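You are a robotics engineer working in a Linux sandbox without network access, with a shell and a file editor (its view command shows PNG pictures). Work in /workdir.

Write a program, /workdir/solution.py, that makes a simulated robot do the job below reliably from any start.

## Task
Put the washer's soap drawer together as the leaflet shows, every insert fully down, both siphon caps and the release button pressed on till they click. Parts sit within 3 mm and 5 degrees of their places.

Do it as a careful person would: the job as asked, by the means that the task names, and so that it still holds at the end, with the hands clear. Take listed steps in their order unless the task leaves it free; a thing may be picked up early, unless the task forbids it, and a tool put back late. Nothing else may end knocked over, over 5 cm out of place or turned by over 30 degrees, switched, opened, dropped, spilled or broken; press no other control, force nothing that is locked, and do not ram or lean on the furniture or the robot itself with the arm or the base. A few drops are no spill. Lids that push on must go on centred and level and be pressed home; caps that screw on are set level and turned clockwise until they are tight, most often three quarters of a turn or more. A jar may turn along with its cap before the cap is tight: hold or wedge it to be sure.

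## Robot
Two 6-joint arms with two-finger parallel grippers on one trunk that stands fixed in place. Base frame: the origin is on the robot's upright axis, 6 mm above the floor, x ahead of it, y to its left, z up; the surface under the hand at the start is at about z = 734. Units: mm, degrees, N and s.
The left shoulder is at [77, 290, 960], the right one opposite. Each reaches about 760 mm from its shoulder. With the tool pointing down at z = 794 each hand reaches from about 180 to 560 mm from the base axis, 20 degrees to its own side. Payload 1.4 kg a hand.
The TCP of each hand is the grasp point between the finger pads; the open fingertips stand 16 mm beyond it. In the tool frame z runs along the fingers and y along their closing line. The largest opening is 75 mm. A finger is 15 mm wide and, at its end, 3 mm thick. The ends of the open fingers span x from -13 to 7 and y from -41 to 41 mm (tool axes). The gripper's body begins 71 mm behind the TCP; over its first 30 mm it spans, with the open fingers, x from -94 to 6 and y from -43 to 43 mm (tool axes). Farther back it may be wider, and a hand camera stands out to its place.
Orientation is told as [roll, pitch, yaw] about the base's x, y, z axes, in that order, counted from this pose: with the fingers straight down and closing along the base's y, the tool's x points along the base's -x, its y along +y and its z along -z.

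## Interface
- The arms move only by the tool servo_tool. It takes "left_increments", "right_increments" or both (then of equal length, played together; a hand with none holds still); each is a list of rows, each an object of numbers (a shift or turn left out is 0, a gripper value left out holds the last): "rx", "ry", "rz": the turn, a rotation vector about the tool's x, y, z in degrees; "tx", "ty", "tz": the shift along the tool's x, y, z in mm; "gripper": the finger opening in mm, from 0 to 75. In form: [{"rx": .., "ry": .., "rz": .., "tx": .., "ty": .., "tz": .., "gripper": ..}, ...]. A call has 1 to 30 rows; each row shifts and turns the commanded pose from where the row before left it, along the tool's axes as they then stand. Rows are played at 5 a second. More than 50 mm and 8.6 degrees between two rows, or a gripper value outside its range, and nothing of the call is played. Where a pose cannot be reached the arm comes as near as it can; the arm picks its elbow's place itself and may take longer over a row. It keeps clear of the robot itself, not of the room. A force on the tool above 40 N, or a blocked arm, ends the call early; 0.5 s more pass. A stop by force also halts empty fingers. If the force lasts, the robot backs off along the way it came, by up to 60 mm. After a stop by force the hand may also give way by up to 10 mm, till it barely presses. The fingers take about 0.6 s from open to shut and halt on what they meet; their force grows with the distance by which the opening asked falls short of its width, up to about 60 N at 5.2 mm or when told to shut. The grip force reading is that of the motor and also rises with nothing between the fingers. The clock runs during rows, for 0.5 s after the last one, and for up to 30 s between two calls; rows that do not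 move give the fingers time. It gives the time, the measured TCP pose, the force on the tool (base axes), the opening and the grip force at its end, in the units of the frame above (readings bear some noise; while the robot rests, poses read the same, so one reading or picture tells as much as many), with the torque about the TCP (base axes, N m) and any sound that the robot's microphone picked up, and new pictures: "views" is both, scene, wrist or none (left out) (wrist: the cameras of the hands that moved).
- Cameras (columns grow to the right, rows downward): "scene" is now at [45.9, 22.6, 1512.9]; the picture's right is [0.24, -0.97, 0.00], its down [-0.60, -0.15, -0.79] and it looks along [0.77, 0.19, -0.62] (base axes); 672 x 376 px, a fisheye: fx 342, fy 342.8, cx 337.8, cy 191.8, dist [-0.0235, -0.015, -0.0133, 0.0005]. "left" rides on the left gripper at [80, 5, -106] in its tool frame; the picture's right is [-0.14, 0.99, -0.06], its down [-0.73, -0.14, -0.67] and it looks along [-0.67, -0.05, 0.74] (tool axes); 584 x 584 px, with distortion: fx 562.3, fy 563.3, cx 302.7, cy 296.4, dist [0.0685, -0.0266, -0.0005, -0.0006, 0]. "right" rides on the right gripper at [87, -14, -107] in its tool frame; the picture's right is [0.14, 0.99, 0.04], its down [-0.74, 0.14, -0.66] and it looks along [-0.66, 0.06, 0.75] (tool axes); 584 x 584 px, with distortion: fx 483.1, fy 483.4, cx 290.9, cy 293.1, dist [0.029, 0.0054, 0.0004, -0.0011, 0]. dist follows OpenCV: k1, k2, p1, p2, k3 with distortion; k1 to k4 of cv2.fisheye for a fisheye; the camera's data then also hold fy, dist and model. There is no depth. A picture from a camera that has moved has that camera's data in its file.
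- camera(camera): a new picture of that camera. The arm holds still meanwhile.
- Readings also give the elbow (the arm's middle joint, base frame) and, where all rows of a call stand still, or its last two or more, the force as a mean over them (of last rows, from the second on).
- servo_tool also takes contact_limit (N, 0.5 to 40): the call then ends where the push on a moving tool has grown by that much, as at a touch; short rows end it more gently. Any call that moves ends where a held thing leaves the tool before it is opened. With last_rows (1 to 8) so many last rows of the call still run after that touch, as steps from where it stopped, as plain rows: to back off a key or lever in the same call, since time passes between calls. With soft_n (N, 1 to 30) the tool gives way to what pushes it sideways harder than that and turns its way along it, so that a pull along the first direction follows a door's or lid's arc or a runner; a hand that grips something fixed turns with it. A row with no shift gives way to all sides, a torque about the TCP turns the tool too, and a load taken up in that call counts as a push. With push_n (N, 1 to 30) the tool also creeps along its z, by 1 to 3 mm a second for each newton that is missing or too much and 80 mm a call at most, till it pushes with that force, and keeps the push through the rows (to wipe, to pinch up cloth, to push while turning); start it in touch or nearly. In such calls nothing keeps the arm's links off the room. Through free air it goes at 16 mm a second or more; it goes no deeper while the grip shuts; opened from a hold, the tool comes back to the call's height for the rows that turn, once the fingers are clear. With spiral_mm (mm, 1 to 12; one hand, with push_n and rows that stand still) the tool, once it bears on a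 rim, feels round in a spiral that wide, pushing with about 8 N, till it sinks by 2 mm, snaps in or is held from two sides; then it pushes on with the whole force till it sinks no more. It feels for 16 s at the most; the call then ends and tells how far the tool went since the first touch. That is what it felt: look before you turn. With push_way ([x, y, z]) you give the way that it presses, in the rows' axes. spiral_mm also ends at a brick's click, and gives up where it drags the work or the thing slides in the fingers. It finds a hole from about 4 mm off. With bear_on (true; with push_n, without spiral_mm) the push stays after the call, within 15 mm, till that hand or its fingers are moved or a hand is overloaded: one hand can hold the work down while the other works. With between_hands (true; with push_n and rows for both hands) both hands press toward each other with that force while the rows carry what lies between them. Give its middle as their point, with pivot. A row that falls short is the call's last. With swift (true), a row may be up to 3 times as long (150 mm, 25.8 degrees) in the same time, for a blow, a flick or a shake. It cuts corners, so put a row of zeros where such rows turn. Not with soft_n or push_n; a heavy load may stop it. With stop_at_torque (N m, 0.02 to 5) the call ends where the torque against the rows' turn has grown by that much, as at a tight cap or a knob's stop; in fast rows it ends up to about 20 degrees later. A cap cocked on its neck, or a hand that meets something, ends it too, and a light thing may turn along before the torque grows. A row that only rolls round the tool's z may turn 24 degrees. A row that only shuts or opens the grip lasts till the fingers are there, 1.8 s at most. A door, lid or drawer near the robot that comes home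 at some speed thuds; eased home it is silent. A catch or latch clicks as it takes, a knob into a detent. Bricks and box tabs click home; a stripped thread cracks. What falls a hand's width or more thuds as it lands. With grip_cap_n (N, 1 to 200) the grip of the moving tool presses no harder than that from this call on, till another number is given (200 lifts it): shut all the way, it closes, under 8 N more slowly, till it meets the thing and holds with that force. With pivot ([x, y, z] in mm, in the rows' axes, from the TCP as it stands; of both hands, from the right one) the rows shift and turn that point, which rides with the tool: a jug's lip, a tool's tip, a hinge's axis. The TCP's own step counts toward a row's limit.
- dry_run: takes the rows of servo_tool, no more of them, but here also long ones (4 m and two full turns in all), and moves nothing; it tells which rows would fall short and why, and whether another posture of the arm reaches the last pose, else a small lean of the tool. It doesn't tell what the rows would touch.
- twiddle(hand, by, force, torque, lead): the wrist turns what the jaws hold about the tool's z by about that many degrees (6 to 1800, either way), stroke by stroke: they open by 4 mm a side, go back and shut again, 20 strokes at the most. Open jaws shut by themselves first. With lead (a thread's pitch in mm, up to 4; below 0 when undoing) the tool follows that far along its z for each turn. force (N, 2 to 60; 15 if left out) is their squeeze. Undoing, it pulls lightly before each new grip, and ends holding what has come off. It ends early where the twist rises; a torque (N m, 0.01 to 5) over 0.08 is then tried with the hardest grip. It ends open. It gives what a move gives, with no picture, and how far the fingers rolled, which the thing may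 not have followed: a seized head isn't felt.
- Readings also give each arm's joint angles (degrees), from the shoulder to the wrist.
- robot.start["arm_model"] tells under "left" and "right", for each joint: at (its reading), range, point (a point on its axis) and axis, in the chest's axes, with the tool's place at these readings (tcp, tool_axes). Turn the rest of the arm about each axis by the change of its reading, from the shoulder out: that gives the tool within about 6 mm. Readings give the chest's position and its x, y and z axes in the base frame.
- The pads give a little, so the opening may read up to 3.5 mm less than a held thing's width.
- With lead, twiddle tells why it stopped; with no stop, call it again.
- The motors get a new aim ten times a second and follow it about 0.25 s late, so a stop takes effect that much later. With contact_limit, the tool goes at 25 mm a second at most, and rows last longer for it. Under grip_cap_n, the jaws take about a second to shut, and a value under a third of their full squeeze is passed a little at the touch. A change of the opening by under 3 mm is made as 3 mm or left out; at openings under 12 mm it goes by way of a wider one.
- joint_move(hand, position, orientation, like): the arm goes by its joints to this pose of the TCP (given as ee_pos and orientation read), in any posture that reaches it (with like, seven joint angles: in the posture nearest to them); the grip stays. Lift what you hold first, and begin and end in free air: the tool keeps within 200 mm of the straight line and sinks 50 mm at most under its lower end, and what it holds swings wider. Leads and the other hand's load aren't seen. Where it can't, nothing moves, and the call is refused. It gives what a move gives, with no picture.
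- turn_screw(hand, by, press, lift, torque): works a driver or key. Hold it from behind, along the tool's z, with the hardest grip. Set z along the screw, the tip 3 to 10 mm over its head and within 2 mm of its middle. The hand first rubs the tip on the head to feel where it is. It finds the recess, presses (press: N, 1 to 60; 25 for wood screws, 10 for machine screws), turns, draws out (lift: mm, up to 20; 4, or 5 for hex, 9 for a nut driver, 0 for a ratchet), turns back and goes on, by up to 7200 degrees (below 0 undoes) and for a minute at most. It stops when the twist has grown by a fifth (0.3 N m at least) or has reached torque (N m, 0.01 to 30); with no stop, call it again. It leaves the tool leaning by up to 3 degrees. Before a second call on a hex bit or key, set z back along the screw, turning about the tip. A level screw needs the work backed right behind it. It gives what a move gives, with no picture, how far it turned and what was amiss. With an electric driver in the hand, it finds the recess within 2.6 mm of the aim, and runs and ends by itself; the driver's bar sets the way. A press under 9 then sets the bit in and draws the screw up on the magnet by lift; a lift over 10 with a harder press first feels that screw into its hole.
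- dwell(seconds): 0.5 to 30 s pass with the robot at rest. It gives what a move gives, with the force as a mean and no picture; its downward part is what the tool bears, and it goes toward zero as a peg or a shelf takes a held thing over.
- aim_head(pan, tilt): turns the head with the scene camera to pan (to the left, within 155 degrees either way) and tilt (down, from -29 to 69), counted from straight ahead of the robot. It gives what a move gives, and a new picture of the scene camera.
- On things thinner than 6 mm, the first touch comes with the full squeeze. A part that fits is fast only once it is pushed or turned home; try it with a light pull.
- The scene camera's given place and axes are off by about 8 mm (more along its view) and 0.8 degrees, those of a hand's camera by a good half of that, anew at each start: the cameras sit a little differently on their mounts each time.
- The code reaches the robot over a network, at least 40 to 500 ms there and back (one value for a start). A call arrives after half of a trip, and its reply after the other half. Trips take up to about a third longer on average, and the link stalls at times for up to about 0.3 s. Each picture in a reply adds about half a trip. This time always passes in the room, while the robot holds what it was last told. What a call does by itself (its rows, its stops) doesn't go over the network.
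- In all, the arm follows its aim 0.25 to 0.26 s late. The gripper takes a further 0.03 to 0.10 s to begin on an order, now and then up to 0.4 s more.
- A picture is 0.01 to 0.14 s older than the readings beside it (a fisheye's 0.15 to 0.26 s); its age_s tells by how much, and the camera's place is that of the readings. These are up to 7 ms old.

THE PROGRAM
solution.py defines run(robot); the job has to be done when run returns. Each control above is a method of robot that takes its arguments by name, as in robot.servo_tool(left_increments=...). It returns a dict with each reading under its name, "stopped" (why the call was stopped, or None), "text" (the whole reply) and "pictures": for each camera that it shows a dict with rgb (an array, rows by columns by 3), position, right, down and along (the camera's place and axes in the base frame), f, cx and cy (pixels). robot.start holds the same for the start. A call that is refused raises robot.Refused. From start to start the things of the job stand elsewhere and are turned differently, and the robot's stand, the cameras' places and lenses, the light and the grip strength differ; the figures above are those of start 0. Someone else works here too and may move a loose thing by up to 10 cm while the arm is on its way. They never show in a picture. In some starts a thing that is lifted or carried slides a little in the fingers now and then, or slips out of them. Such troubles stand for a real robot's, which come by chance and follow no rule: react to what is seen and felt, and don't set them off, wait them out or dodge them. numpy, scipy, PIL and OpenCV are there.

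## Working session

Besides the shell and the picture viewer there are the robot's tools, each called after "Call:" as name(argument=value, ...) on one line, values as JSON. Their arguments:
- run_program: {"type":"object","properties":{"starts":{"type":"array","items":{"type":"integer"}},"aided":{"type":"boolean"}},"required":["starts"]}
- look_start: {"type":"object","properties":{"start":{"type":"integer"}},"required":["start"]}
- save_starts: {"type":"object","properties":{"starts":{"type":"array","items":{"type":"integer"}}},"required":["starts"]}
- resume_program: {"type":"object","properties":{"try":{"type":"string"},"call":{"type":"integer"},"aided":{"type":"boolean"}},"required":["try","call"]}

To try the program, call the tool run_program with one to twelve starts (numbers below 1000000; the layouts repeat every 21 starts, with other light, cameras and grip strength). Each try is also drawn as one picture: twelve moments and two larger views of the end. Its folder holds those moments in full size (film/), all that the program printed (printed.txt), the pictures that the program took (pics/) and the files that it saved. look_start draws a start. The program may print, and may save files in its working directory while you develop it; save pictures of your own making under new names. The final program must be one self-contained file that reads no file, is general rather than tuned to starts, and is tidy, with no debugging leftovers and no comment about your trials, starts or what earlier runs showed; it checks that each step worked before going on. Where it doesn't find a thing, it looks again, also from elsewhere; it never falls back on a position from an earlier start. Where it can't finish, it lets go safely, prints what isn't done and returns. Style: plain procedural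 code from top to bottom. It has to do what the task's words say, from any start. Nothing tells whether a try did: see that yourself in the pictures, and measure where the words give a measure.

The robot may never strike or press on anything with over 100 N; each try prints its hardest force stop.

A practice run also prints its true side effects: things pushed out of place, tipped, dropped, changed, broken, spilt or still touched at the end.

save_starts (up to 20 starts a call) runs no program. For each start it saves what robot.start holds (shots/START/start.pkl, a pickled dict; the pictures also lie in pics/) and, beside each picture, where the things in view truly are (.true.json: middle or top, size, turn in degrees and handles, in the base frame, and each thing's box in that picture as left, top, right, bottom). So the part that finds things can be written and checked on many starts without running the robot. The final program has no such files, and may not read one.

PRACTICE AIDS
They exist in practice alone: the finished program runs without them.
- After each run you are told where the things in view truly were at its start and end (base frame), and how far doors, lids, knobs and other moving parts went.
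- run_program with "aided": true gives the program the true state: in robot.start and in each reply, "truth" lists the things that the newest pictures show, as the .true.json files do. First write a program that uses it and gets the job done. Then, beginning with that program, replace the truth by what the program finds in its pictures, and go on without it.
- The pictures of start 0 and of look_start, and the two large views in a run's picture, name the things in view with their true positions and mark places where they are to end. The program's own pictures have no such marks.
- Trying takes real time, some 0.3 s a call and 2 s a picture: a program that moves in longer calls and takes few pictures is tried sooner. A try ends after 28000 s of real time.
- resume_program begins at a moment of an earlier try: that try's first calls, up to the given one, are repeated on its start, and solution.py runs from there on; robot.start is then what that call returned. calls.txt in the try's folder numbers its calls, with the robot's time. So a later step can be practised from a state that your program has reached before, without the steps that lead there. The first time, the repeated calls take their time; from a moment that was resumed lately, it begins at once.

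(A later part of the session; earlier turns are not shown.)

```bash
cd /workdir && cat src/a_kin.py src/b_vision.py
```

```text
import cv2
import numpy as np
from scipy import ndimage
from scipy.spatial.transform import Rotation

# ---------------------------------------------------------------------------
# Poses (4 x 4 matrices; mm and degrees) and the arms' kinematics
# ---------------------------------------------------------------------------
X, Y, Z = np.eye(3)
HANDS = ("left", "right")
SIDE = {"left": 1.0, "right": -1.0}
DOWN = np.diag([-1.0, 1.0, -1.0])
JOINT_LOW = np.array([-140.0, -88.0, 2.0, -88.0, -88.0, -118.0])
JOINT_HIGH = np.array([140.0, 118.0, 175.0, 88.0, 88.0, 118.0])
WRIST_IN_TOOL = np.array([-44.0, 0.0, -166.3])
inv = np.linalg.inv
norm = np.linalg.norm


def unit(v):
    v = np.asarray(v, float)
    return v / np.maximum(norm(v, axis=-1, keepdims=True), 1e-12)


def turn(vector):
    """Rotation matrix of a rotation vector in degrees."""
    return cv2.Rodrigues(np.radians(np.asarray(vector, float)))[0]


def turn_vector(rotation):
    return Rotation.from_matrix(rotation[:3, :3]).as_rotvec(degrees=True)


def angle_between(a, b):
    return float(np.degrees(np.arccos(np.clip(unit(a) @ unit(b), -1, 1))))


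def turn_onto(a, b):
    """The smallest rotation that takes direction a to direction b."""
    axis = np.cross(a, b)
    if norm(axis) < 1e-9:
        axis = np.cross(a, X if abs(unit(a)[0]) < 0.9 else Y)
    return turn(unit(axis) * angle_between(a, b))


def pose(position=(0, 0, 0), rotation=None):
    result = np.eye(4)
    result[:3, 3] = position
    if rotation is not None:
        result[:3, :3] = rotation
    return result


def apply(transform, points):
    return np.asarray(points, float) @ transform[:3, :3].T + transform[:3, 3]


def shifted(transform, vector):
    return pose(vector) @ transform


def forward(hand, q):
    """Tool pose for six joint angles, each counted about the base's own axes."""
    heading = turn(Z * q[0])
    upper = heading @ turn(Y * q[1])
    fore = heading @ turn(Y * (q[1] + q[2] - 90))
    wrist = heading @ turn(Y * (q[1] + q[2] + q[3] - 180))
    rotation = wrist @ turn(X * q[4]) @ turn(Z * q[5]) @ DOWN
    position = (np.array([60, 300 * SIDE[hand], 960]) + heading @ (20, 0, 0) + upper @ (0, 0, 264)
                + fore @ (245, 0, 60) + wrist @ (0, 0, -74) - rotation @ WRIST_IN_TOOL)
    return pose(position, rotation)


def inverse(hand, tools):
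    """Joint angles for one tool pose or a stack of them; NaN beyond the arm's length."""
    rotation = tools[..., :3, :3]
    w = tools[..., :3, 3] + rotation @ WRIST_IN_TOOL - (60, 300 * SIDE[hand], 960)
    heading = np.arctan2(w[..., 1], w[..., 0])
    c, s = np.cos(heading)[..., None], np.sin(heading)[..., None]
    m = rotation @ DOWN
    ahead, left, up = c * m[..., 0, :] + s * m[..., 1, :], c * m[..., 1, :] - s * m[..., 0, :], m[..., 2, :]
    pitch = np.arctan2(ahead[..., 2], up[..., 2])
    sway = -np.arcsin(np.clip(left[..., 2], -1, 1))
    roll = np.arctan2(left[..., 0], left[..., 1])
    out = np.hypot(w[..., 0], w[..., 1]) - 20 + 74 * np.sin(pitch)
    high = w[..., 2] + 74 * np.cos(pitch)
    fore = np.hypot(245, 60)
    cosine = (out ** 2 + high ** 2 - 264 ** 2 - fore ** 2) / (2 * 264 * fore)
    bend = np.arccos(np.where(np.abs(cosine) <= 1, cosine, np.nan))
    shoulder = np.arctan2(out, high) - np.arctan2(fore * np.sin(bend), 264 + fore * np.cos(bend))
    elbow = bend + np.arctan2(60, 245)
    return np.degrees(np.stack([heading, shoulder, elbow, pitch + np.pi - shoulder - elbow, sway, roll], -1))


def read_pose(reply, hand):
    rotation = Rotation.from_euler("xyz", reply[hand + "_orientation"], degrees=True).as_matrix()
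    return pose(reply[hand + "_ee_pos"], rotation @ DOWN)


def jacobian(hand, q):
    """Shift (mm) and turn (degrees) of the tool for one degree of each joint."""
    here = forward(hand, q)
    columns = []
    for step in np.eye(6) * 0.01:
        there = forward(hand, q + step)
        columns.append(np.r_[there[:3, 3] - here[:3, 3], turn_vector(there @ inv(here))] / 0.01)
    return np.array(columns).T


# ---------------------------------------------------------------------------
# Seeing: fitting the edges of a known shape to pictures
# ---------------------------------------------------------------------------
FAR = 9999.0


def inside(shape, points):
    """Which points, given in the shape's own frame, lie in its material."""
    p = points[..., None, :]
    boxes, rounds = shape["boxes"], shape["rounds"]
    in_box = ((p > boxes[:, ::2]) & (p < boxes[:, 1::2])).all(-1).any(-1)
    in_round = ((norm(p[..., :2] - rounds[:, :2], axis=-1) < rounds[:, 2])
                & (p[..., 2] > rounds[:, 3]) & (p[..., 2] < rounds[:, 4])).any(-1)
    return in_box | in_round


def make_shape(boxes=(), rounds=(), rings=(), spacing=2.0):
    """A shape of boxes (x0, x1, y0, y1, z0, z1) and upright cylinders (x, y, radius, z0, z1),
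    with points and directions along its edges. Rings (radius, z) are the mouths of bores."""
    shape = {"boxes": np.array(boxes, float).reshape(-1, 6), "rounds": np.array(rounds, float).reshape(-1, 5)}
    points, tangents = [], []
    for box in shape["boxes"].reshape(-1, 3, 2):
        for along in range(3):
            a, b = (along + 1) % 3, (along + 2) % 3
            length = box[along, 1] - box[along, 0]
            count = max(2, int(length / spacing))
            for u in box[a]:
                for v in box[b]:
                    line = np.zeros((count, 3))
                    line[:, along] = box[along, 0] + (np.arange(count) + 1) * length / (count + 1)
                    line[:, a], line[:, b] = u, v
                    filled = sum(inside(shape, line + 0.05 * (i * np.eye(3)[a] + j * np.eye(3)[b])).astype(int)
                                 for i in (-1, 1) for j in (-1, 1))
                    points += list(line[filled % 2 == 1])
                    tangents += [np.eye(3)[along]] * int((filled % 2 == 1).sum())
    circles = [(x, y, r, z) for x, y, r, *ends in rounds for z in ends] + [(0, 0, r, z) for r, z in rings]
    for x, y, r, z in circles:
        for a in np.linspace(0, 2 * np.pi, max(12, int(2 * np.pi * r / spacing)), endpoint=False):
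            points.append((x + r * np.cos(a), y + r * np.sin(a), z))
            tangents.append((-np.sin(a), np.cos(a), 0))
    shape["points"], shape["tangents"] = np.array(points), np.array(tangents)
    return shape


def blocked(shape, eye, points, grow=-0.08):
    """Which sight lines from the eye to the points pass through the shape (all in its own frame)."""
    rays = points - eye
    rays = np.where(np.abs(rays) < 1e-9, 1e-9, rays)[:, None]
    boxes, rounds = shape["boxes"], shape["rounds"]
    a, b = (boxes[:, ::2] - grow - eye) / rays, (boxes[:, 1::2] + grow - eye) / rays
    enter, leave = np.minimum(a, b).max(-1), np.maximum(a, b).min(-1)
    hit = (np.maximum(enter, 0) < np.minimum(leave, 1)).any(-1)
    if len(rounds):
        offset = eye[:2] - rounds[:, :2]
        square = (rays[..., :2] ** 2).sum(-1)
        middle = -(rays[..., :2] * offset).sum(-1) / square
        half = np.sqrt(np.maximum(middle ** 2 - ((offset ** 2).sum(-1) - (rounds[:, 2] + grow) ** 2) / square, 0))
        a, b = (rounds[:, 3] - grow - eye[2]) / rays[..., 2], (rounds[:, 4] + grow - eye[2]) / rays[..., 2]
        enter = np.maximum(middle - half, np.minimum(a, b))
        leave = np.minimum(middle + half, np.maximum(a, b))
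        hit |= (np.maximum(enter, 0) < np.minimum(leave, 1)).any(-1)
    return hit


def outline(shape, eye):
    """The edge points of a shape, and their directions, that an eye in the shape's frame sees."""
    points, tangents = [shape["points"]], [shape["tangents"]]
    for x, y, r, z0, z1 in shape["rounds"]:
        towards = np.arctan2(eye[1] - y, eye[0] - x)
        spread = np.arccos(min(1, r / max(np.hypot(eye[0] - x, eye[1] - y), 1e-6)))
        heights = np.linspace(z0, z1, int((z1 - z0) / 1.5) + 2)[1:-1]
        for a in (towards - spread, towards + spread):
            points.append(np.outer(heights, Z) + (x + r * np.cos(a), y + r * np.sin(a), 0))
            tangents.append(np.tile(Z, (len(heights), 1)))
    points, tangents = np.vstack(points), np.vstack(tangents)
    seen = ~blocked(shape, eye, points)
    return points[seen], tangents[seen]


def make_view(picture):
    """A picture with its lens, its pose, its contrast gradients and how far each pixel can see."""
    axes = np.array([picture["right"], picture["down"], picture["along"]], float).T
    smooth = cv2.GaussianBlur(picture["rgb"].astype(np.float32), (0, 0), 0.9)
    level = cv2.GaussianBlur(smooth.mean(-1), (0, 0), 6)[..., None] + 15
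    return {"pose": pose(picture["position"], Rotation.from_matrix(axes).as_matrix()),
            "focal": np.array([picture["f"], picture.get("fy", picture["f"])]),
            "centre": np.array([picture["cx"], picture["cy"]]),
            "dist": np.array(picture.get("dist", np.zeros(5)), float),
            "fisheye": picture.get("model") == "fisheye",
            "rgb": smooth,
            "gx": cv2.Sobel(smooth, -1, 1, 0, scale=1 / 8) / level,
            "gy": cv2.Sobel(smooth, -1, 0, 1, scale=1 / 8) / level,
            "range": np.pad(np.full(np.subtract(level.shape[:2], 6), FAR, np.float32), 3)}


def project(view, points):
    local = (np.asarray(points, float) - view["pose"][:3, 3]) @ view["pose"][:3, :3]
    flat = local[..., :2] / np.maximum(local[..., 2:], 1.0)
    r2 = (flat ** 2).sum(-1, keepdims=True) + 1e-12
    k = view["dist"]
    if view["fisheye"]:
        t = np.arctan(np.sqrt(r2))
        flat = flat * t * (1 + t ** 2 * (k[0] + t ** 2 * (k[1] + t ** 2 * (k[2] + t ** 2 * k[3])))) / np.sqrt(r2)
    else:
        r2 = np.minimum(r2, 1.2)
        skew = 2 * np.clip(flat, -1, 1) @ k[[3, 2]]
        flat = flat * (1 + r2 * (k[0] + r2 * (k[1] + r2 * k[4])) + skew[..., None]) + r2 * k[[3, 2]]
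    return flat * view["focal"] + view["centre"]


def sight_lines(view, pixels):
    flat = (np.array(pixels, float).reshape(-1, 1, 2) - view["centre"]) / view["focal"]
    undistort = cv2.fisheye.undistortPoints if view["fisheye"] else cv2.undistortPoints
    flat = undistort(flat, np.eye(3), view["dist"]).reshape(-1, 2)
    return unit(np.c_[flat, np.ones(len(flat))] @ view["pose"][:3, :3].T)


def at_height(view, pixels, height):
    lines, eye = sight_lines(view, pixels), view["pose"][:3, 3]
    return eye + lines * (height - eye[2]) / np.minimum(lines[:, 2:], -1e-3)


def pick_pixels(image, pixels):
    """Nearest-pixel values; beyond the picture those of its border."""
    columns = np.clip(pixels[..., 0] + 0.5, 0, image.shape[1] - 1).astype(int)
    rows = np.clip(pixels[..., 1] + 0.5, 0, image.shape[0] - 1).astype(int)
    return image[rows, columns]


def in_sight(view, points, screens=()):
    """Which points show in the picture, clear of the arms and of the screens (shape, pose)."""
    seen = pick_pixels(view["range"], project(view, points)) > norm(points - view["pose"][:3, 3], axis=-1)
    for shape, place in screens:
        back = inv(place)
        seen &= ~blocked(shape, apply(back, view["pose"][:3, 3]), apply(back, points), 0.3)
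    return seen


def edge_normals(view, points, tangents):
    """Pixels of edge points, the edges' normals there, and which edges are not seen end on."""
    pixels = project(view, points)
    along = project(view, points + 0.5 * tangents) - pixels
    broad = np.abs((unit(points - view["pose"][:3, 3]) * tangents).sum(-1)) < 0.97
    return pixels, unit(along)[:, ::-1] * (1, -1), broad


def edge_strength(gx, gy, nx, ny):
    """How clearly the gradients show an edge with the given normal, from 0 to 1."""
    across = np.sqrt(((gx * nx + gy * ny) ** 2).mean(-1))
    along = np.sqrt(((gx * ny - gy * nx) ** 2).mean(-1))
    clear = np.maximum(across - 0.8 * along - 0.002, 0)
    return clear / (clear + 0.012)


def match_edges(view, shape, place, reach, screens=()):
    """For each visible edge point, the best picture edge within reach (pixels) across it."""
    own, tangents = outline(shape, apply(inv(place), view["pose"][:3, 3]))
    points = apply(place, own)
    pixels, normals, broad = edge_normals(view, points, tangents @ place[:3, :3].T)
    keep = broad & in_sight(view, points, screens)
    own, pixels, normals = own[keep], pixels[keep], normals[keep]
    if not len(own):
        return own, pixels, normals, np.zeros(0), np.zeros(0)
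    steps = np.arange(-np.ceil(2 * reach) - 2, np.ceil(2 * reach) + 3)
    grid = (pixels[:, None] + steps[:, None] * normals[:, None]).astype(np.float32)
    aside = (1.5 * normals[:, None, ::-1] * (1, -1)).astype(np.float32)
    gx, gy = (sum(cv2.remap(view[g], grid + s * aside, None, cv2.INTER_LINEAR) for s in (-1, 0, 1)) / 3
              for g in ("gx", "gy"))
    profile = edge_strength(gx, gy, normals[:, None, :1], normals[:, None, 1:])
    before, here, after = profile[:, :-2], profile[:, 1:-1], profile[:, 2:]
    merit = here * ((here >= before) & (here > after)) * np.exp(-0.5 * (steps[1:-1] / reach) ** 2)
    best = np.arange(len(own)), merit.argmax(1)
    bend = np.minimum(before[best] - 2 * here[best] + after[best], -1e-6)
    offset = steps[1:-1][best[1]] + np.clip(0.5 * (before[best] - after[best]) / bend, -0.5, 0.5)
    return own, pixels + offset[:, None] * normals, normals, here[best] * (merit[best] > 0.02), offset


def nudged(place, step, pivot):
    """A pose shifted by step[:3] and turned by step[3:] about the pivot."""
    rotation = turn(step[3:])
    return pose(pivot + step[:3] - rotation @ pivot, rotation) @ place


def difference(place, other, pivot):
    """The step that nudges the other pose onto this one."""
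    change = place @ inv(other)
    return np.r_[apply(change, pivot) - pivot, turn_vector(change)]


def trust(spreads, axes=np.eye(3)):
    """Information matrix for spreads of shift and turn along the given axes."""
    both = np.kron(np.eye(2), axes)
    return both @ np.diag(1.0 / np.square(np.asarray(spreads, float))) @ both.T


def fit_edges(views, shape, place, belief, reaches=(5, 3, 2, 1.5, 1.5), screens=(), expected=None, pivot=None):
    """Move a shape till its edges lie on those of the pictures, held to the expected pose by the belief.
    Gives the pose, the share of its visible edges that the pictures confirm, their number,
    and the information that they give about the pose."""
    expected = place if expected is None else expected
    pivot = apply(expected, shape["points"].mean(0)) if pivot is None else pivot
    information = np.zeros((6, 6))
    for reach in reaches:
        matches = [match_edges(view, shape, place, reach, screens) for view in views]
        for _ in range(3):
            information, pull = np.zeros((6, 6)), -belief @ difference(place, expected, pivot)
            for view, (own, found, normals, strength, _) in zip(views, matches):
                points = apply(place, own)
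                pixels = project(view, points)
                slope = np.stack([((project(view, points + 0.1 * e) - pixels) * normals).sum(1) * 10
                                  for e in np.eye(3)], 1)
                slope = np.c_[slope, np.radians(np.cross(points - pivot, slope))]
                miss = ((found - pixels) * normals).sum(1)
                weight = 0.5 * strength / (1 + (miss / (0.7 * reach)) ** 2) ** 2
                information += slope.T @ (slope * weight[:, None])
                pull += slope.T @ (weight * miss)
            place = nudged(place, np.linalg.solve(information + belief, pull), pivot)
    checks = [match_edges(view, shape, place, 1.5, screens)[3:] for view in views]
    agreement = np.concatenate([strength * np.exp(-0.5 * (offset / 1.2) ** 2) for strength, offset in checks])
    return {"pose": place, "score": agreement.sum() / (len(agreement) + 5), "count": len(agreement),
            "information": information, "pivot": pivot}


def edge_maps(view, blur):
    """Edge strength for eight directions, smeared over about so many pixels, above the local average."""
    maps, free = view.setdefault("maps", {}), view["range"] == FAR
    if 0 not in maps:
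        maps[0] = [edge_strength(view["gx"], view["gy"], np.float32(np.cos(a)), np.float32(np.sin(a)))
                   * free for a in np.arange(8) * np.pi / 8]
    if blur not in maps:
        spot = cv2.getStructuringElement(cv2.MORPH_ELLIPSE, (2 * (blur // 2) + 1,) * 2)
        wide = [cv2.GaussianBlur(cv2.dilate(m, spot), (0, 0), 0.5 * blur) for m in maps[0]]
        maps[blur] = np.stack([(m - 0.5 * cv2.blur(m, (41, 41))) * free for m in wide], -1)
    return maps[blur]


def score_shifts(view, shape, place, shifts, blur, most=150):
    """How well a shape's edges agree with a picture for each of many shifts of its pose."""
    own, tangents = outline(shape, apply(inv(place), view["pose"][:3, 3]))
    some = np.linspace(0, len(own) - 1, min(most, len(own))).astype(int)
    points = apply(place, own[some])
    _, normals, broad = edge_normals(view, points, tangents[some] @ place[:3, :3].T)
    bins = np.round(np.arctan2(normals[broad, 1], normals[broad, 0]) * 8 / np.pi).astype(int) % 8
    maps = edge_maps(view, blur)
    pixels = project(view, points[broad] + shifts[:, None])
    pixels = np.clip(pixels + 0.5, 0, (maps.shape[1] - 1, maps.shape[0] - 1)).astype(int)
    return maps[pixels[..., 1], pixels[..., 0], bins].sum(1) / max(len(bins), 1)


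def shift_grid(radius, step, first=X, second=Y):
    line = np.arange(-int(radius / step), int(radius / step) + 1) * step
    a, b = (g.ravel() for g in np.meshgrid(line, line))
    near = np.hypot(a, b) <= radius + 1e-6
    return np.outer(a[near], first) + np.outer(b[near], second)
```

```bash
cd /workdir && cat src/c_things.py src/d_plan.py
```

```text
# ---------------------------------------------------------------------------
# The drawer and its parts. The drawer's frame has its origin under the middle
# of the body, x towards the button's tab and y towards the lane with the tubes.
# A part's frame lies in the middle of its underside, with the drawer's axes
# when the part is in its place.
# ---------------------------------------------------------------------------
def mirrored(boxes):
    return list(boxes) + [(x0, x1, -y1, -y0, z0, z1) for x0, x1, y0, y1, z0, z1 in boxes]


def rib_pair(x, lane):
    return [(x - 1.5, x + 1.5, *sorted((lane * y, lane * (y + 4))), 3, 44) for y in (1.5, 53)]


LANE = 29.25
BOARD_THICKNESS = 12.0
DRAWER_BOXES = ([(-110, 110, -60, 60, 0, 3), (-110, -107, -60, 60, 3, 48), (107, 110, -60, 60, 3, 48),
                 (-107, 107, -1.5, 1.5, 3, 48), (-114.1, -110, -20, 20, 0, 48), (-117.1, -114.1, -30, 30, 0, 48),
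                 (110, 140, -12, 12, 30, 36), (11.6, 107, 1.5, 5.5, 38, 41.5), (11.6, 107, 53, 57, 38, 41.5)]
                + mirrored([(-107, 107, 57, 60, 3, 48)]) + rib_pair(-3.5, 1) + rib_pair(3.5, 1)
                + rib_pair(-28.5, -1) + rib_pair(-21.5, -1) + rib_pair(60.6, -1))
DRAWER_ROUNDS = [(-58, LANE, 9, 3, 7), (-58, LANE, 4.5, 7, 29), (65, LANE, 9, 3, 7), (65, LANE, 4.5, 7, 29),
                 (128, 0, 4, 36, 45)]
BLOCKS = mirrored([(-90, -50, 60.6, 70.6, 0, 12), (50, 90, 60.6, 70.6, 0, 12), (110.6, 120.6, 25, 50, 0, 12)])
RACKS = [(x, x + 8, y - 30, y + 30, 0, 14) for x in (-230, -218) for y in (-25, 80)]
BOARD_BOX = (-350, 350, -80, 160, -BOARD_THICKNESS, 0)

DRAWER = make_shape(DRAWER_BOXES + BLOCKS, DRAWER_ROUNDS, spacing=2.5)
STATION = make_shape(DRAWER_BOXES + BLOCKS + RACKS + [BOARD_BOX], DRAWER_ROUNDS, spacing=3.5)
FIXTURES = make_shape(BLOCKS + RACKS, spacing=20)
GROUND = make_shape([BOARD_BOX, (-900, 900, -600, 600, -300, -BOARD_THICKNESS)], spacing=300)
LEAFLET_LEAN = 25.0
LEAFLET = make_shape([(-210, 210, 0, 3, 0, 297)], spacing=8)

CAP = make_shape(rounds=[(0, 0, 8, 0, 28)], rings=[(4.75, 0)], spacing=1.2)
BUTTON = make_shape(rounds=[(0, 0, 10, 0, 14)], rings=[(4.3, 0)], spacing=1.2)
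PLATE = make_shape([(-1.5, 1.5, -27.25, 27.25, 0, 38), (-1.5, 1.5, -12, 12, 38, 62)], spacing=1.5)
STRAINER = make_shape([(-21.8, 21.8, -27.25, 27.25, 0, 2), (-21.8, -18.8, -27.25, 27.25, 2, 36),
                       (18.8, 21.8, -27.25, 27.25, 2, 36), (-2, 2, -24.25, 24.25, 32, 36), (-2, 2, -12, 12, 36, 62)]
                      + mirrored([(-18.8, 18.8, 24.25, 27.25, 2, 36)]))
GRILLE = make_shape([(-16, 16, -6, 6, 5, 23)] + mirrored([(-50.5, 50.5, 19, 27.25, 0, 5)])
                    + [(x0, x1, -19, 19, 0, 5) for x0, x1 in
                       ((-50.5, -44), (-40, -36), (-32, -28), (-24, 24), (28, 32), (36, 40), (44, 50.5))])
PANEL = make_shape([(-14, 0, -75, 75, 0, 66), (0, 7, -35, 35, 48, 53)]
                   + mirrored([(0, 7, 30.8, 35, 0, 48), (4, 7, 22, 30.8, 0, 48)]))

HALF_TURNS = [pose(rotation=turn(Z * a)) for a in (0, 180)]
ALL_TURNS = [pose(rotation=turn(Z * a)) for a in range(0, 360, 15)]
UPRIGHT, ON_SIDE, UPSIDE_DOWN = np.eye(3), turn(Y * 90), turn(Y * 180)

# alike: turns that leave the part the same. rests: how it can lie on the table.
# grips: (point, closing direction, width, reluctance) of the ways to take it.
KINDS = {
    "cap": {"shape": CAP, "alike": ALL_TURNS, "rests": [ON_SIDE, UPRIGHT, UPSIDE_DOWN],
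            "grips": [((0, 0, 19), Y, 16, 0), ((0, 0, 11), Y, 16, 0.6), ((0, 0, 14), Z, 28, 1.5)]},
    "button": {"shape": BUTTON, "alike": ALL_TURNS, "rests": [UPRIGHT, ON_SIDE, UPSIDE_DOWN],
               "grips": [((0, 0, 8.5), Y, 20, 0), ((0, 0, 5.5), Y, 20, 0.3), ((0, 0, 7), Z, 14, 1.5)]},
    "divider": {"shape": PLATE, "alike": HALF_TURNS, "rests": [UPRIGHT, ON_SIDE],
                "grips": [((0, 0, 51), X, 3, 0), ((0, 0, 52), Y, 24, 4)]},
    "grille": {"shape": GRILLE, "alike": HALF_TURNS, "rests": [UPRIGHT],
               "grips": [((0, 0, 16), Y, 12, 0), ((0, 0, 16), X, 32, 1)]},
    "strainer": {"shape": STRAINER, "alike": HALF_TURNS, "rests": [UPRIGHT, ON_SIDE, turn(X * 90)],
                 "grips": [((0, 0, 51), X, 4, 0), ((0, 0, 52), Y, 24, 4)]},
    "panel": {"shape": PANEL, "alike": HALF_TURNS[:1], "rests": [UPRIGHT, ON_SIDE, turn(Y * -90)],
              "grips": [((-7, 0, 61.5), X, 14, 0), ((-7, 0, 63.5), X, 14, 0.3), ((-7, 25, 63.5), X, 14, 1.5),
                        ((-7, -25, 63.5), X, 14, 1.5), ((-7, 50, 60), X, 14, 3), ((-7, -50, 60), X, 14, 3)]},
}
KINDS["gate"] = dict(KINDS["divider"])

# The leaflet's steps in their order: the part, its seat in the drawer,
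# and the height at which its underside first meets the drawer.
STEPS = [
    {"name": "first siphon cap", "kind": "cap", "seat": (-58, LANE, 7), "mouth": 29.5},
    {"name": "second siphon cap", "kind": "cap", "seat": (65, LANE, 7), "mouth": 29.5},
    {"name": "divider", "kind": "divider", "seat": (0, LANE, 3), "mouth": 48},
    {"name": "grille", "kind": "grille", "seat": (56, LANE, 41.5), "mouth": 48},
    {"name": "liquid gate", "kind": "gate", "seat": (-25, -LANE, 3), "mouth": 48},
    {"name": "strainer", "kind": "strainer", "seat": (84.5, -LANE, 3), "mouth": 48},
    {"name": "release button", "kind": "button", "seat": (128, 0, 36), "mouth": 45.5},
    {"name": "front panel", "kind": "panel", "seat": (-117.5, 0, 0), "mouth": 48},
]


# ---------------------------------------------------------------------------
# Planning: the room that an arm needs, and which grips lead to a part's place
# ---------------------------------------------------------------------------
PINCH = np.array([0.5, 0.0, 9.5])
WIDE_OPEN = 75.0
FINGER_BALLS = np.array([(x, r, z, r) for z, r, row in (
    (14, 2, (4.5, -0.5, -5.5)), (8, 2.7, (4, -3.5, -11)), (1, 3.3, (3, -4, -11, -18)), (-7, 4.2, (2, -7, -15, -23)),
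    (-17, 6, (0, -10, -20, -30)), (-29, 8.5, (-2, -14, -26, -38)), (-45, 12, (-6, -26, -48)),
    (-58, 13, (-7, -32, -60, -82))) for x in row])
HAND_BALLS = np.array([(x, y, -82, 17) for x in (-10, -44, -78) for y in (-31, 0, 31)]
                      + [(-44, 0, -118, 33), (-44, 0, -166, 48), (20, 0, -115, 12), (50, 0, -115, 12)])
TRUNK = make_shape([(-150, 125, -370, 370, 0, 1010)], spacing=300)
GRIP_ANGLES = np.arange(0, 360, 5)
REGRIP_COST = {"cap": 3, "button": 3, "grille": 3, "strainer": 3, "panel": 6, "divider": 10, "gate": 10}

ARMS = {hand: {} for hand in HANDS}
WORLD = {"parts": [], "views": [], "sightings": []}


def hand_balls(hand, gap):
    """Balls (x, y, z, radius) that fill a hand, in its tool frame, the fingertips first."""
    fingers = FINGER_BALLS + (0, gap / 2, 0, 0)
    both = np.stack([fingers, fingers * (1, -1, 1, 1)], 1).reshape(-1, 4)
    return np.vstack([both, HAND_BALLS, np.r_[apply(ARMS[hand]["mount"], (0, 0, -8)), 21]])


def placed_balls(tools, balls):
    centres = balls[..., :3] @ np.swapaxes(tools[..., :3, :3], -1, -2) + tools[..., None, :3, 3]
    return np.concatenate([centres, np.broadcast_to(balls[..., 3:], centres.shape[:-1] + (1,))], -1)


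def arm_balls(hand, q, gap=WIDE_OPEN):
    """Balls that fill a whole arm with what it holds, in the base frame."""
    heading = turn(Z * q[0])
    shoulder = np.array([60, 300 * SIDE[hand], 960]) + heading @ (20, 0, 0)
    elbow = shoulder + heading @ turn(Y * q[1]) @ (0, 0, 264)
    wrist = elbow + heading @ turn(Y * (q[1] + q[2] - 90)) @ (245, 0, 60)
    balls = hand_balls(hand, gap)
    held = ARMS[hand].get("held")
    if held:
        points = KINDS[held["kind"]]["shape"]["points"]
        points = apply(held["in_hand"], points[::len(points) // 40 + 1])
        balls = np.vstack([balls, np.c_[points, np.ones(len(points))]])
    return np.vstack([placed_balls(forward(hand, q), balls), np.c_[np.linspace(wrist, elbow, 6), np.full(6, 48)]])


def box_distance(boxes, points):
    beyond = np.maximum(boxes[:, ::2] - points[..., None, :], points[..., None, :] - boxes[:, 1::2])
    return (norm(np.maximum(beyond, 0), axis=-1) + np.minimum(beyond.max(-1), 0)).min(-1)


def clearances(balls, obstacles):
    """The free space round each ball, counted up to 40 mm. Obstacles are pairs of shape and pose."""
    free = np.full(balls.shape[:-1], 40.0)
    for shape, place in obstacles:
        boxes = np.vstack([shape["boxes"]] + [(x - r, x + r, y - r, y + r, a, b) for x, y, r, a, b in shape["rounds"]])
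        corners = apply(place, shape["points"])
        reach = balls[..., 3:] + 40
        near = ((balls[..., :3] + reach > corners.min(0)) & (balls[..., :3] - reach < corners.max(0))).all(-1)
        distance = box_distance(boxes, apply(inv(place), balls[near][:, :3])) - balls[near][:, 3]
        free[near] = np.minimum(free[near], distance)
    return free


def ball_gap(some, others):
    return (norm(some[:, None, :3] - others[:, :3], axis=-1) - some[:, None, 3] - others[:, 3]).min()


def obstacles_besides(part=None):
    """All that stands about, except the given part and what the hands hold."""
    return ([(DRAWER, WORLD["drawer"]), (FIXTURES, WORLD["board"]), (LEAFLET, WORLD["leaflet"]), (TRUNK, np.eye(4))]
            + [(KINDS[other["kind"]]["shape"], other["pose"]) for other in WORLD["parts"]
               if other is not part and other["pose"] is not None])


def ground_height(points):
    local = apply(inv(WORLD["board"]), points)[..., :2]
    on_board = ((local > BOARD_BOX[0:4:2]) & (local < BOARD_BOX[1:4:2])).all(-1)
    return WORLD["board"][2, 3] - BOARD_THICKNESS * ~on_board


def resting(shape, point, rotation):
    """The pose of a shape that rests on the ground with its middle over the point."""
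    points = shape["points"] @ rotation.T
    position = point - (points.min(0) + points.max(0)) / 2
    position[2] = ground_height(point) - points[:, 2].min()
    return pose(position, rotation)


def posture_cost(hand, tools):
    """How awkward tool poses are for an arm; infinite where it cannot take them."""
    q = np.nan_to_num(inverse(hand, tools), nan=999.0)
    room = np.minimum(q - ARMS[hand]["offsets"] - JOINT_LOW, JOINT_HIGH - q + ARMS[hand]["offsets"]).min(-1)
    bend = np.minimum(q[..., 2], q[..., 2] - ARMS[hand]["offsets"][2])
    cost = ((np.maximum(12 - room, 0) / 6) ** 2 + (np.maximum(55 - bend, 0) / 15) ** 2
            + (q[..., 4] / 60) ** 2 + (np.maximum(q[..., 2] - 125, 0) / 15) ** 2)
    return np.where((room > 3) & (bend > 28), cost, np.inf)


def grip_table(hand, kind):
    """All grips of a kind of part: tool poses in the part's frame, their widths and their costs."""
    tables = KINDS[kind].setdefault("tables", {})
    if hand not in tables:
        tools, widths, costs = [], [], []
        for point, closing, width, reluctance in KINDS[kind]["grips"]:
            for y in (closing, -closing):
                for angle in GRIP_ANGLES:
                    z = turn(y * angle) @ (X if closing[2] else -Z)
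                    tools.append(pose(point, np.array([np.cross(y, z), y, z]).T) @ pose(-PINCH))
                    widths.append(width)
                    costs.append(reluctance)
        balls = placed_balls(np.array(tools), np.array([hand_balls(hand, width + 3) for width in widths]))
        free = clearances(balls, [(KINDS[kind]["shape"], np.eye(4))]).min(-1)
        tables[hand] = np.array(tools), np.array(widths, float), np.where(free > 1, costs, np.inf)
    return tables[hand]


def room_cost(hand, tools, gaps, obstacles):
    """How cramped tool poses are; infinite where the hand would touch something. Fingertips may touch the ground."""
    shapes = {gap: hand_balls(hand, gap) for gap in set(gaps)}
    balls = placed_balls(tools, np.array([shapes[gap] for gap in gaps]))
    above = clearances(balls, [(GROUND, WORLD["board"])]) + 8 * (np.arange(balls.shape[1]) < 20)
    free = np.minimum(clearances(balls, obstacles), above).min(-1)
    return np.where(free > 1.5, (np.maximum(8 - free, 0) / 3) ** 2 + np.maximum(25 - free, 0) / 50, np.inf)


def grip_costs(hand, kind, places, obstacles, rise, spare, tilt_weight):
    """Costs (places by grips) of holding a part at these places, coming from so high above
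    with the fingers so much wider than the part."""
    grips, widths, own_costs = grip_table(hand, kind)
    tools = np.asarray(places)[:, None] @ grips
    tilt = np.degrees(np.arccos(np.clip(-tools[..., 2, 2], -1, 1)))
    cost = own_costs + tilt_weight * (tilt / 30) ** 2 + 8 * tools[..., 2, 1] ** 2
    cost[(tilt > 62) | (np.abs(tools[..., 2, 1]) > 0.6)] = np.inf
    for height in (0, rise):
        live = np.isfinite(cost)
        cost[live] += 0.5 * posture_cost(hand, pose(Z * height) @ tools[live])
    live = np.isfinite(cost)
    if live.any():
        gaps = np.minimum(np.broadcast_to(widths, cost.shape)[live] + spare, WIDE_OPEN)
        cost[live] += room_cost(hand, tools[live], gaps, obstacles)
    return cost


def free_spots(part):
    """A few level places with room round them, for setting a part down."""
    size = np.ptp(KINDS[part["kind"]]["shape"]["points"], axis=0)
    radius = norm(size[:2]) / 2 + 18
    points = np.array([(x, y, 0.0) for x in range(290, 580, 20) for y in range(-400, 401, 20)])
    points[:, 2] = ground_height(points)
    level = np.ptp([ground_height(points + radius * way[:3, 0]) for way in ALL_TURNS], axis=0) < 1
    free = clearances(np.c_[points + 10 * Z, np.full(len(points), radius + 30)], obstacles_besides(part))
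    merit = 3 * free - 1000 * ((free < -20) | ~level)
    wanted = ((330, 0), (340, -130), (340, 130))
    return points[sorted({np.argmax(merit - norm(points[:, :2] - spot, axis=1)) for spot in wanted})]


def levelled(kind, place):
    """A round part's pose, spun about its axis till its y is level."""
    if KINDS[kind]["alike"] is not ALL_TURNS:
        return place
    return place @ pose(rotation=turn(Z * np.degrees(np.arctan2(place[2, 1], place[2, 0]))))


def plan_move(part, step):
    """The first move on the cheapest way of a part to its seat: the hand, the grip, the fingers' opening,
    the part's pose for that grip and, if it has to be taken anew, where to set it down. None if there is no way."""
    kind, obstacles = part["kind"], obstacles_besides(part)
    alike = np.array(KINDS[kind]["alike"])
    starts, seats = levelled(kind, part["pose"]) @ alike, WORLD["drawer"] @ pose(step["seat"]) @ alike
    spares = np.array([26, 18, 12, 8])
    taking = np.array([[grip_costs(hand, kind, starts, obstacles, 30, spare, 0.3) + (14 / spare) ** 2 - 0.29
                        for spare in spares] for hand in HANDS])
    rise = step["mouth"] - step["seat"][2] + 8
    seating = np.array([grip_costs(hand, kind, pose(4 * Z) @ seats, obstacles, rise, 7, 1.5) for hand in HANDS])
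    onward, targets = seating.min(1), seats[seating.argmin(1)]
    final = np.ones(onward.shape, bool)
    if (taking.min((1, 2)) + onward).min() > REGRIP_COST[kind] + 1:
        stout = len(alike) > 2
        rests = KINDS[kind]["rests"] if stout else [UPRIGHT]
        stops = [resting(KINDS[kind]["shape"], spot, yaw[:3, :3] @ rest) @ (alike if abs(rest[2, 2]) > 0.9 else HALF_TURNS)
                 for spot in free_spots(part) for rest in rests
                 for yaw in (ALL_TURNS[:24 // len(alike)] if abs(rest[2, 2]) > 0.9 else ALL_TURNS)]
        places, stop_of = np.vstack(stops), np.repeat(np.arange(len(stops)), [len(stop) for stop in stops])
        picking = np.array([grip_costs(hand, kind, places, obstacles, 30, 20, 0.3) for hand in HANDS])
        # A stout part rights itself when it is let go leaning a little.
        leans = np.arange(-2, 3) if stout else np.zeros(1, int)
        by_angle = picking.reshape(picking.shape[:2] + (-1, len(GRIP_ANGLES)))
        putting = np.array([np.roll(by_angle, -lean, -1).reshape(picking.shape) + 0.25 * lean ** 2 for lean in leans])
        grips = grip_table("left", kind)[0]
        neighbours = np.arange(len(grips)).reshape(-1, len(GRIP_ANGLES))
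        neighbours = np.array([np.roll(neighbours, -lean, -1).ravel() for lean in leans])
        for _ in range(4):
            from_stop = np.full(len(stops), np.inf)
            np.minimum.at(from_stop, stop_of, (picking + onward[:, None]).min((0, 2)))
            by_stop = putting.min(0) + from_stop[stop_of][:, None] + REGRIP_COST[kind]
            for h, g in np.argwhere(by_stop.min(1) < onward - 1e-6):
                best = by_stop[h, :, g].argmin()
                leaning = grips[neighbours[putting[:, h, best, g].argmin(), g]]
                onward[h, g], targets[h, g], final[h, g] = by_stop[h, best, g], places[best] @ leaning @ inv(grips[g]), False
    total = taking + onward[:, None, None]
    h, spare, start, g = np.unravel_index(total.argmin(), total.shape)
    if not np.isfinite(total.min()):
        return None
    grips, widths, _ = grip_table(HANDS[h], kind)
    return {"hand": HANDS[h], "grip": grips[g], "width": widths[g], "opening": min(widths[g] + spares[spare], WIDE_OPEN),
            "start": starts[start], "target": targets[h, g], "final": final[h, g], "cost": total.min()}
```

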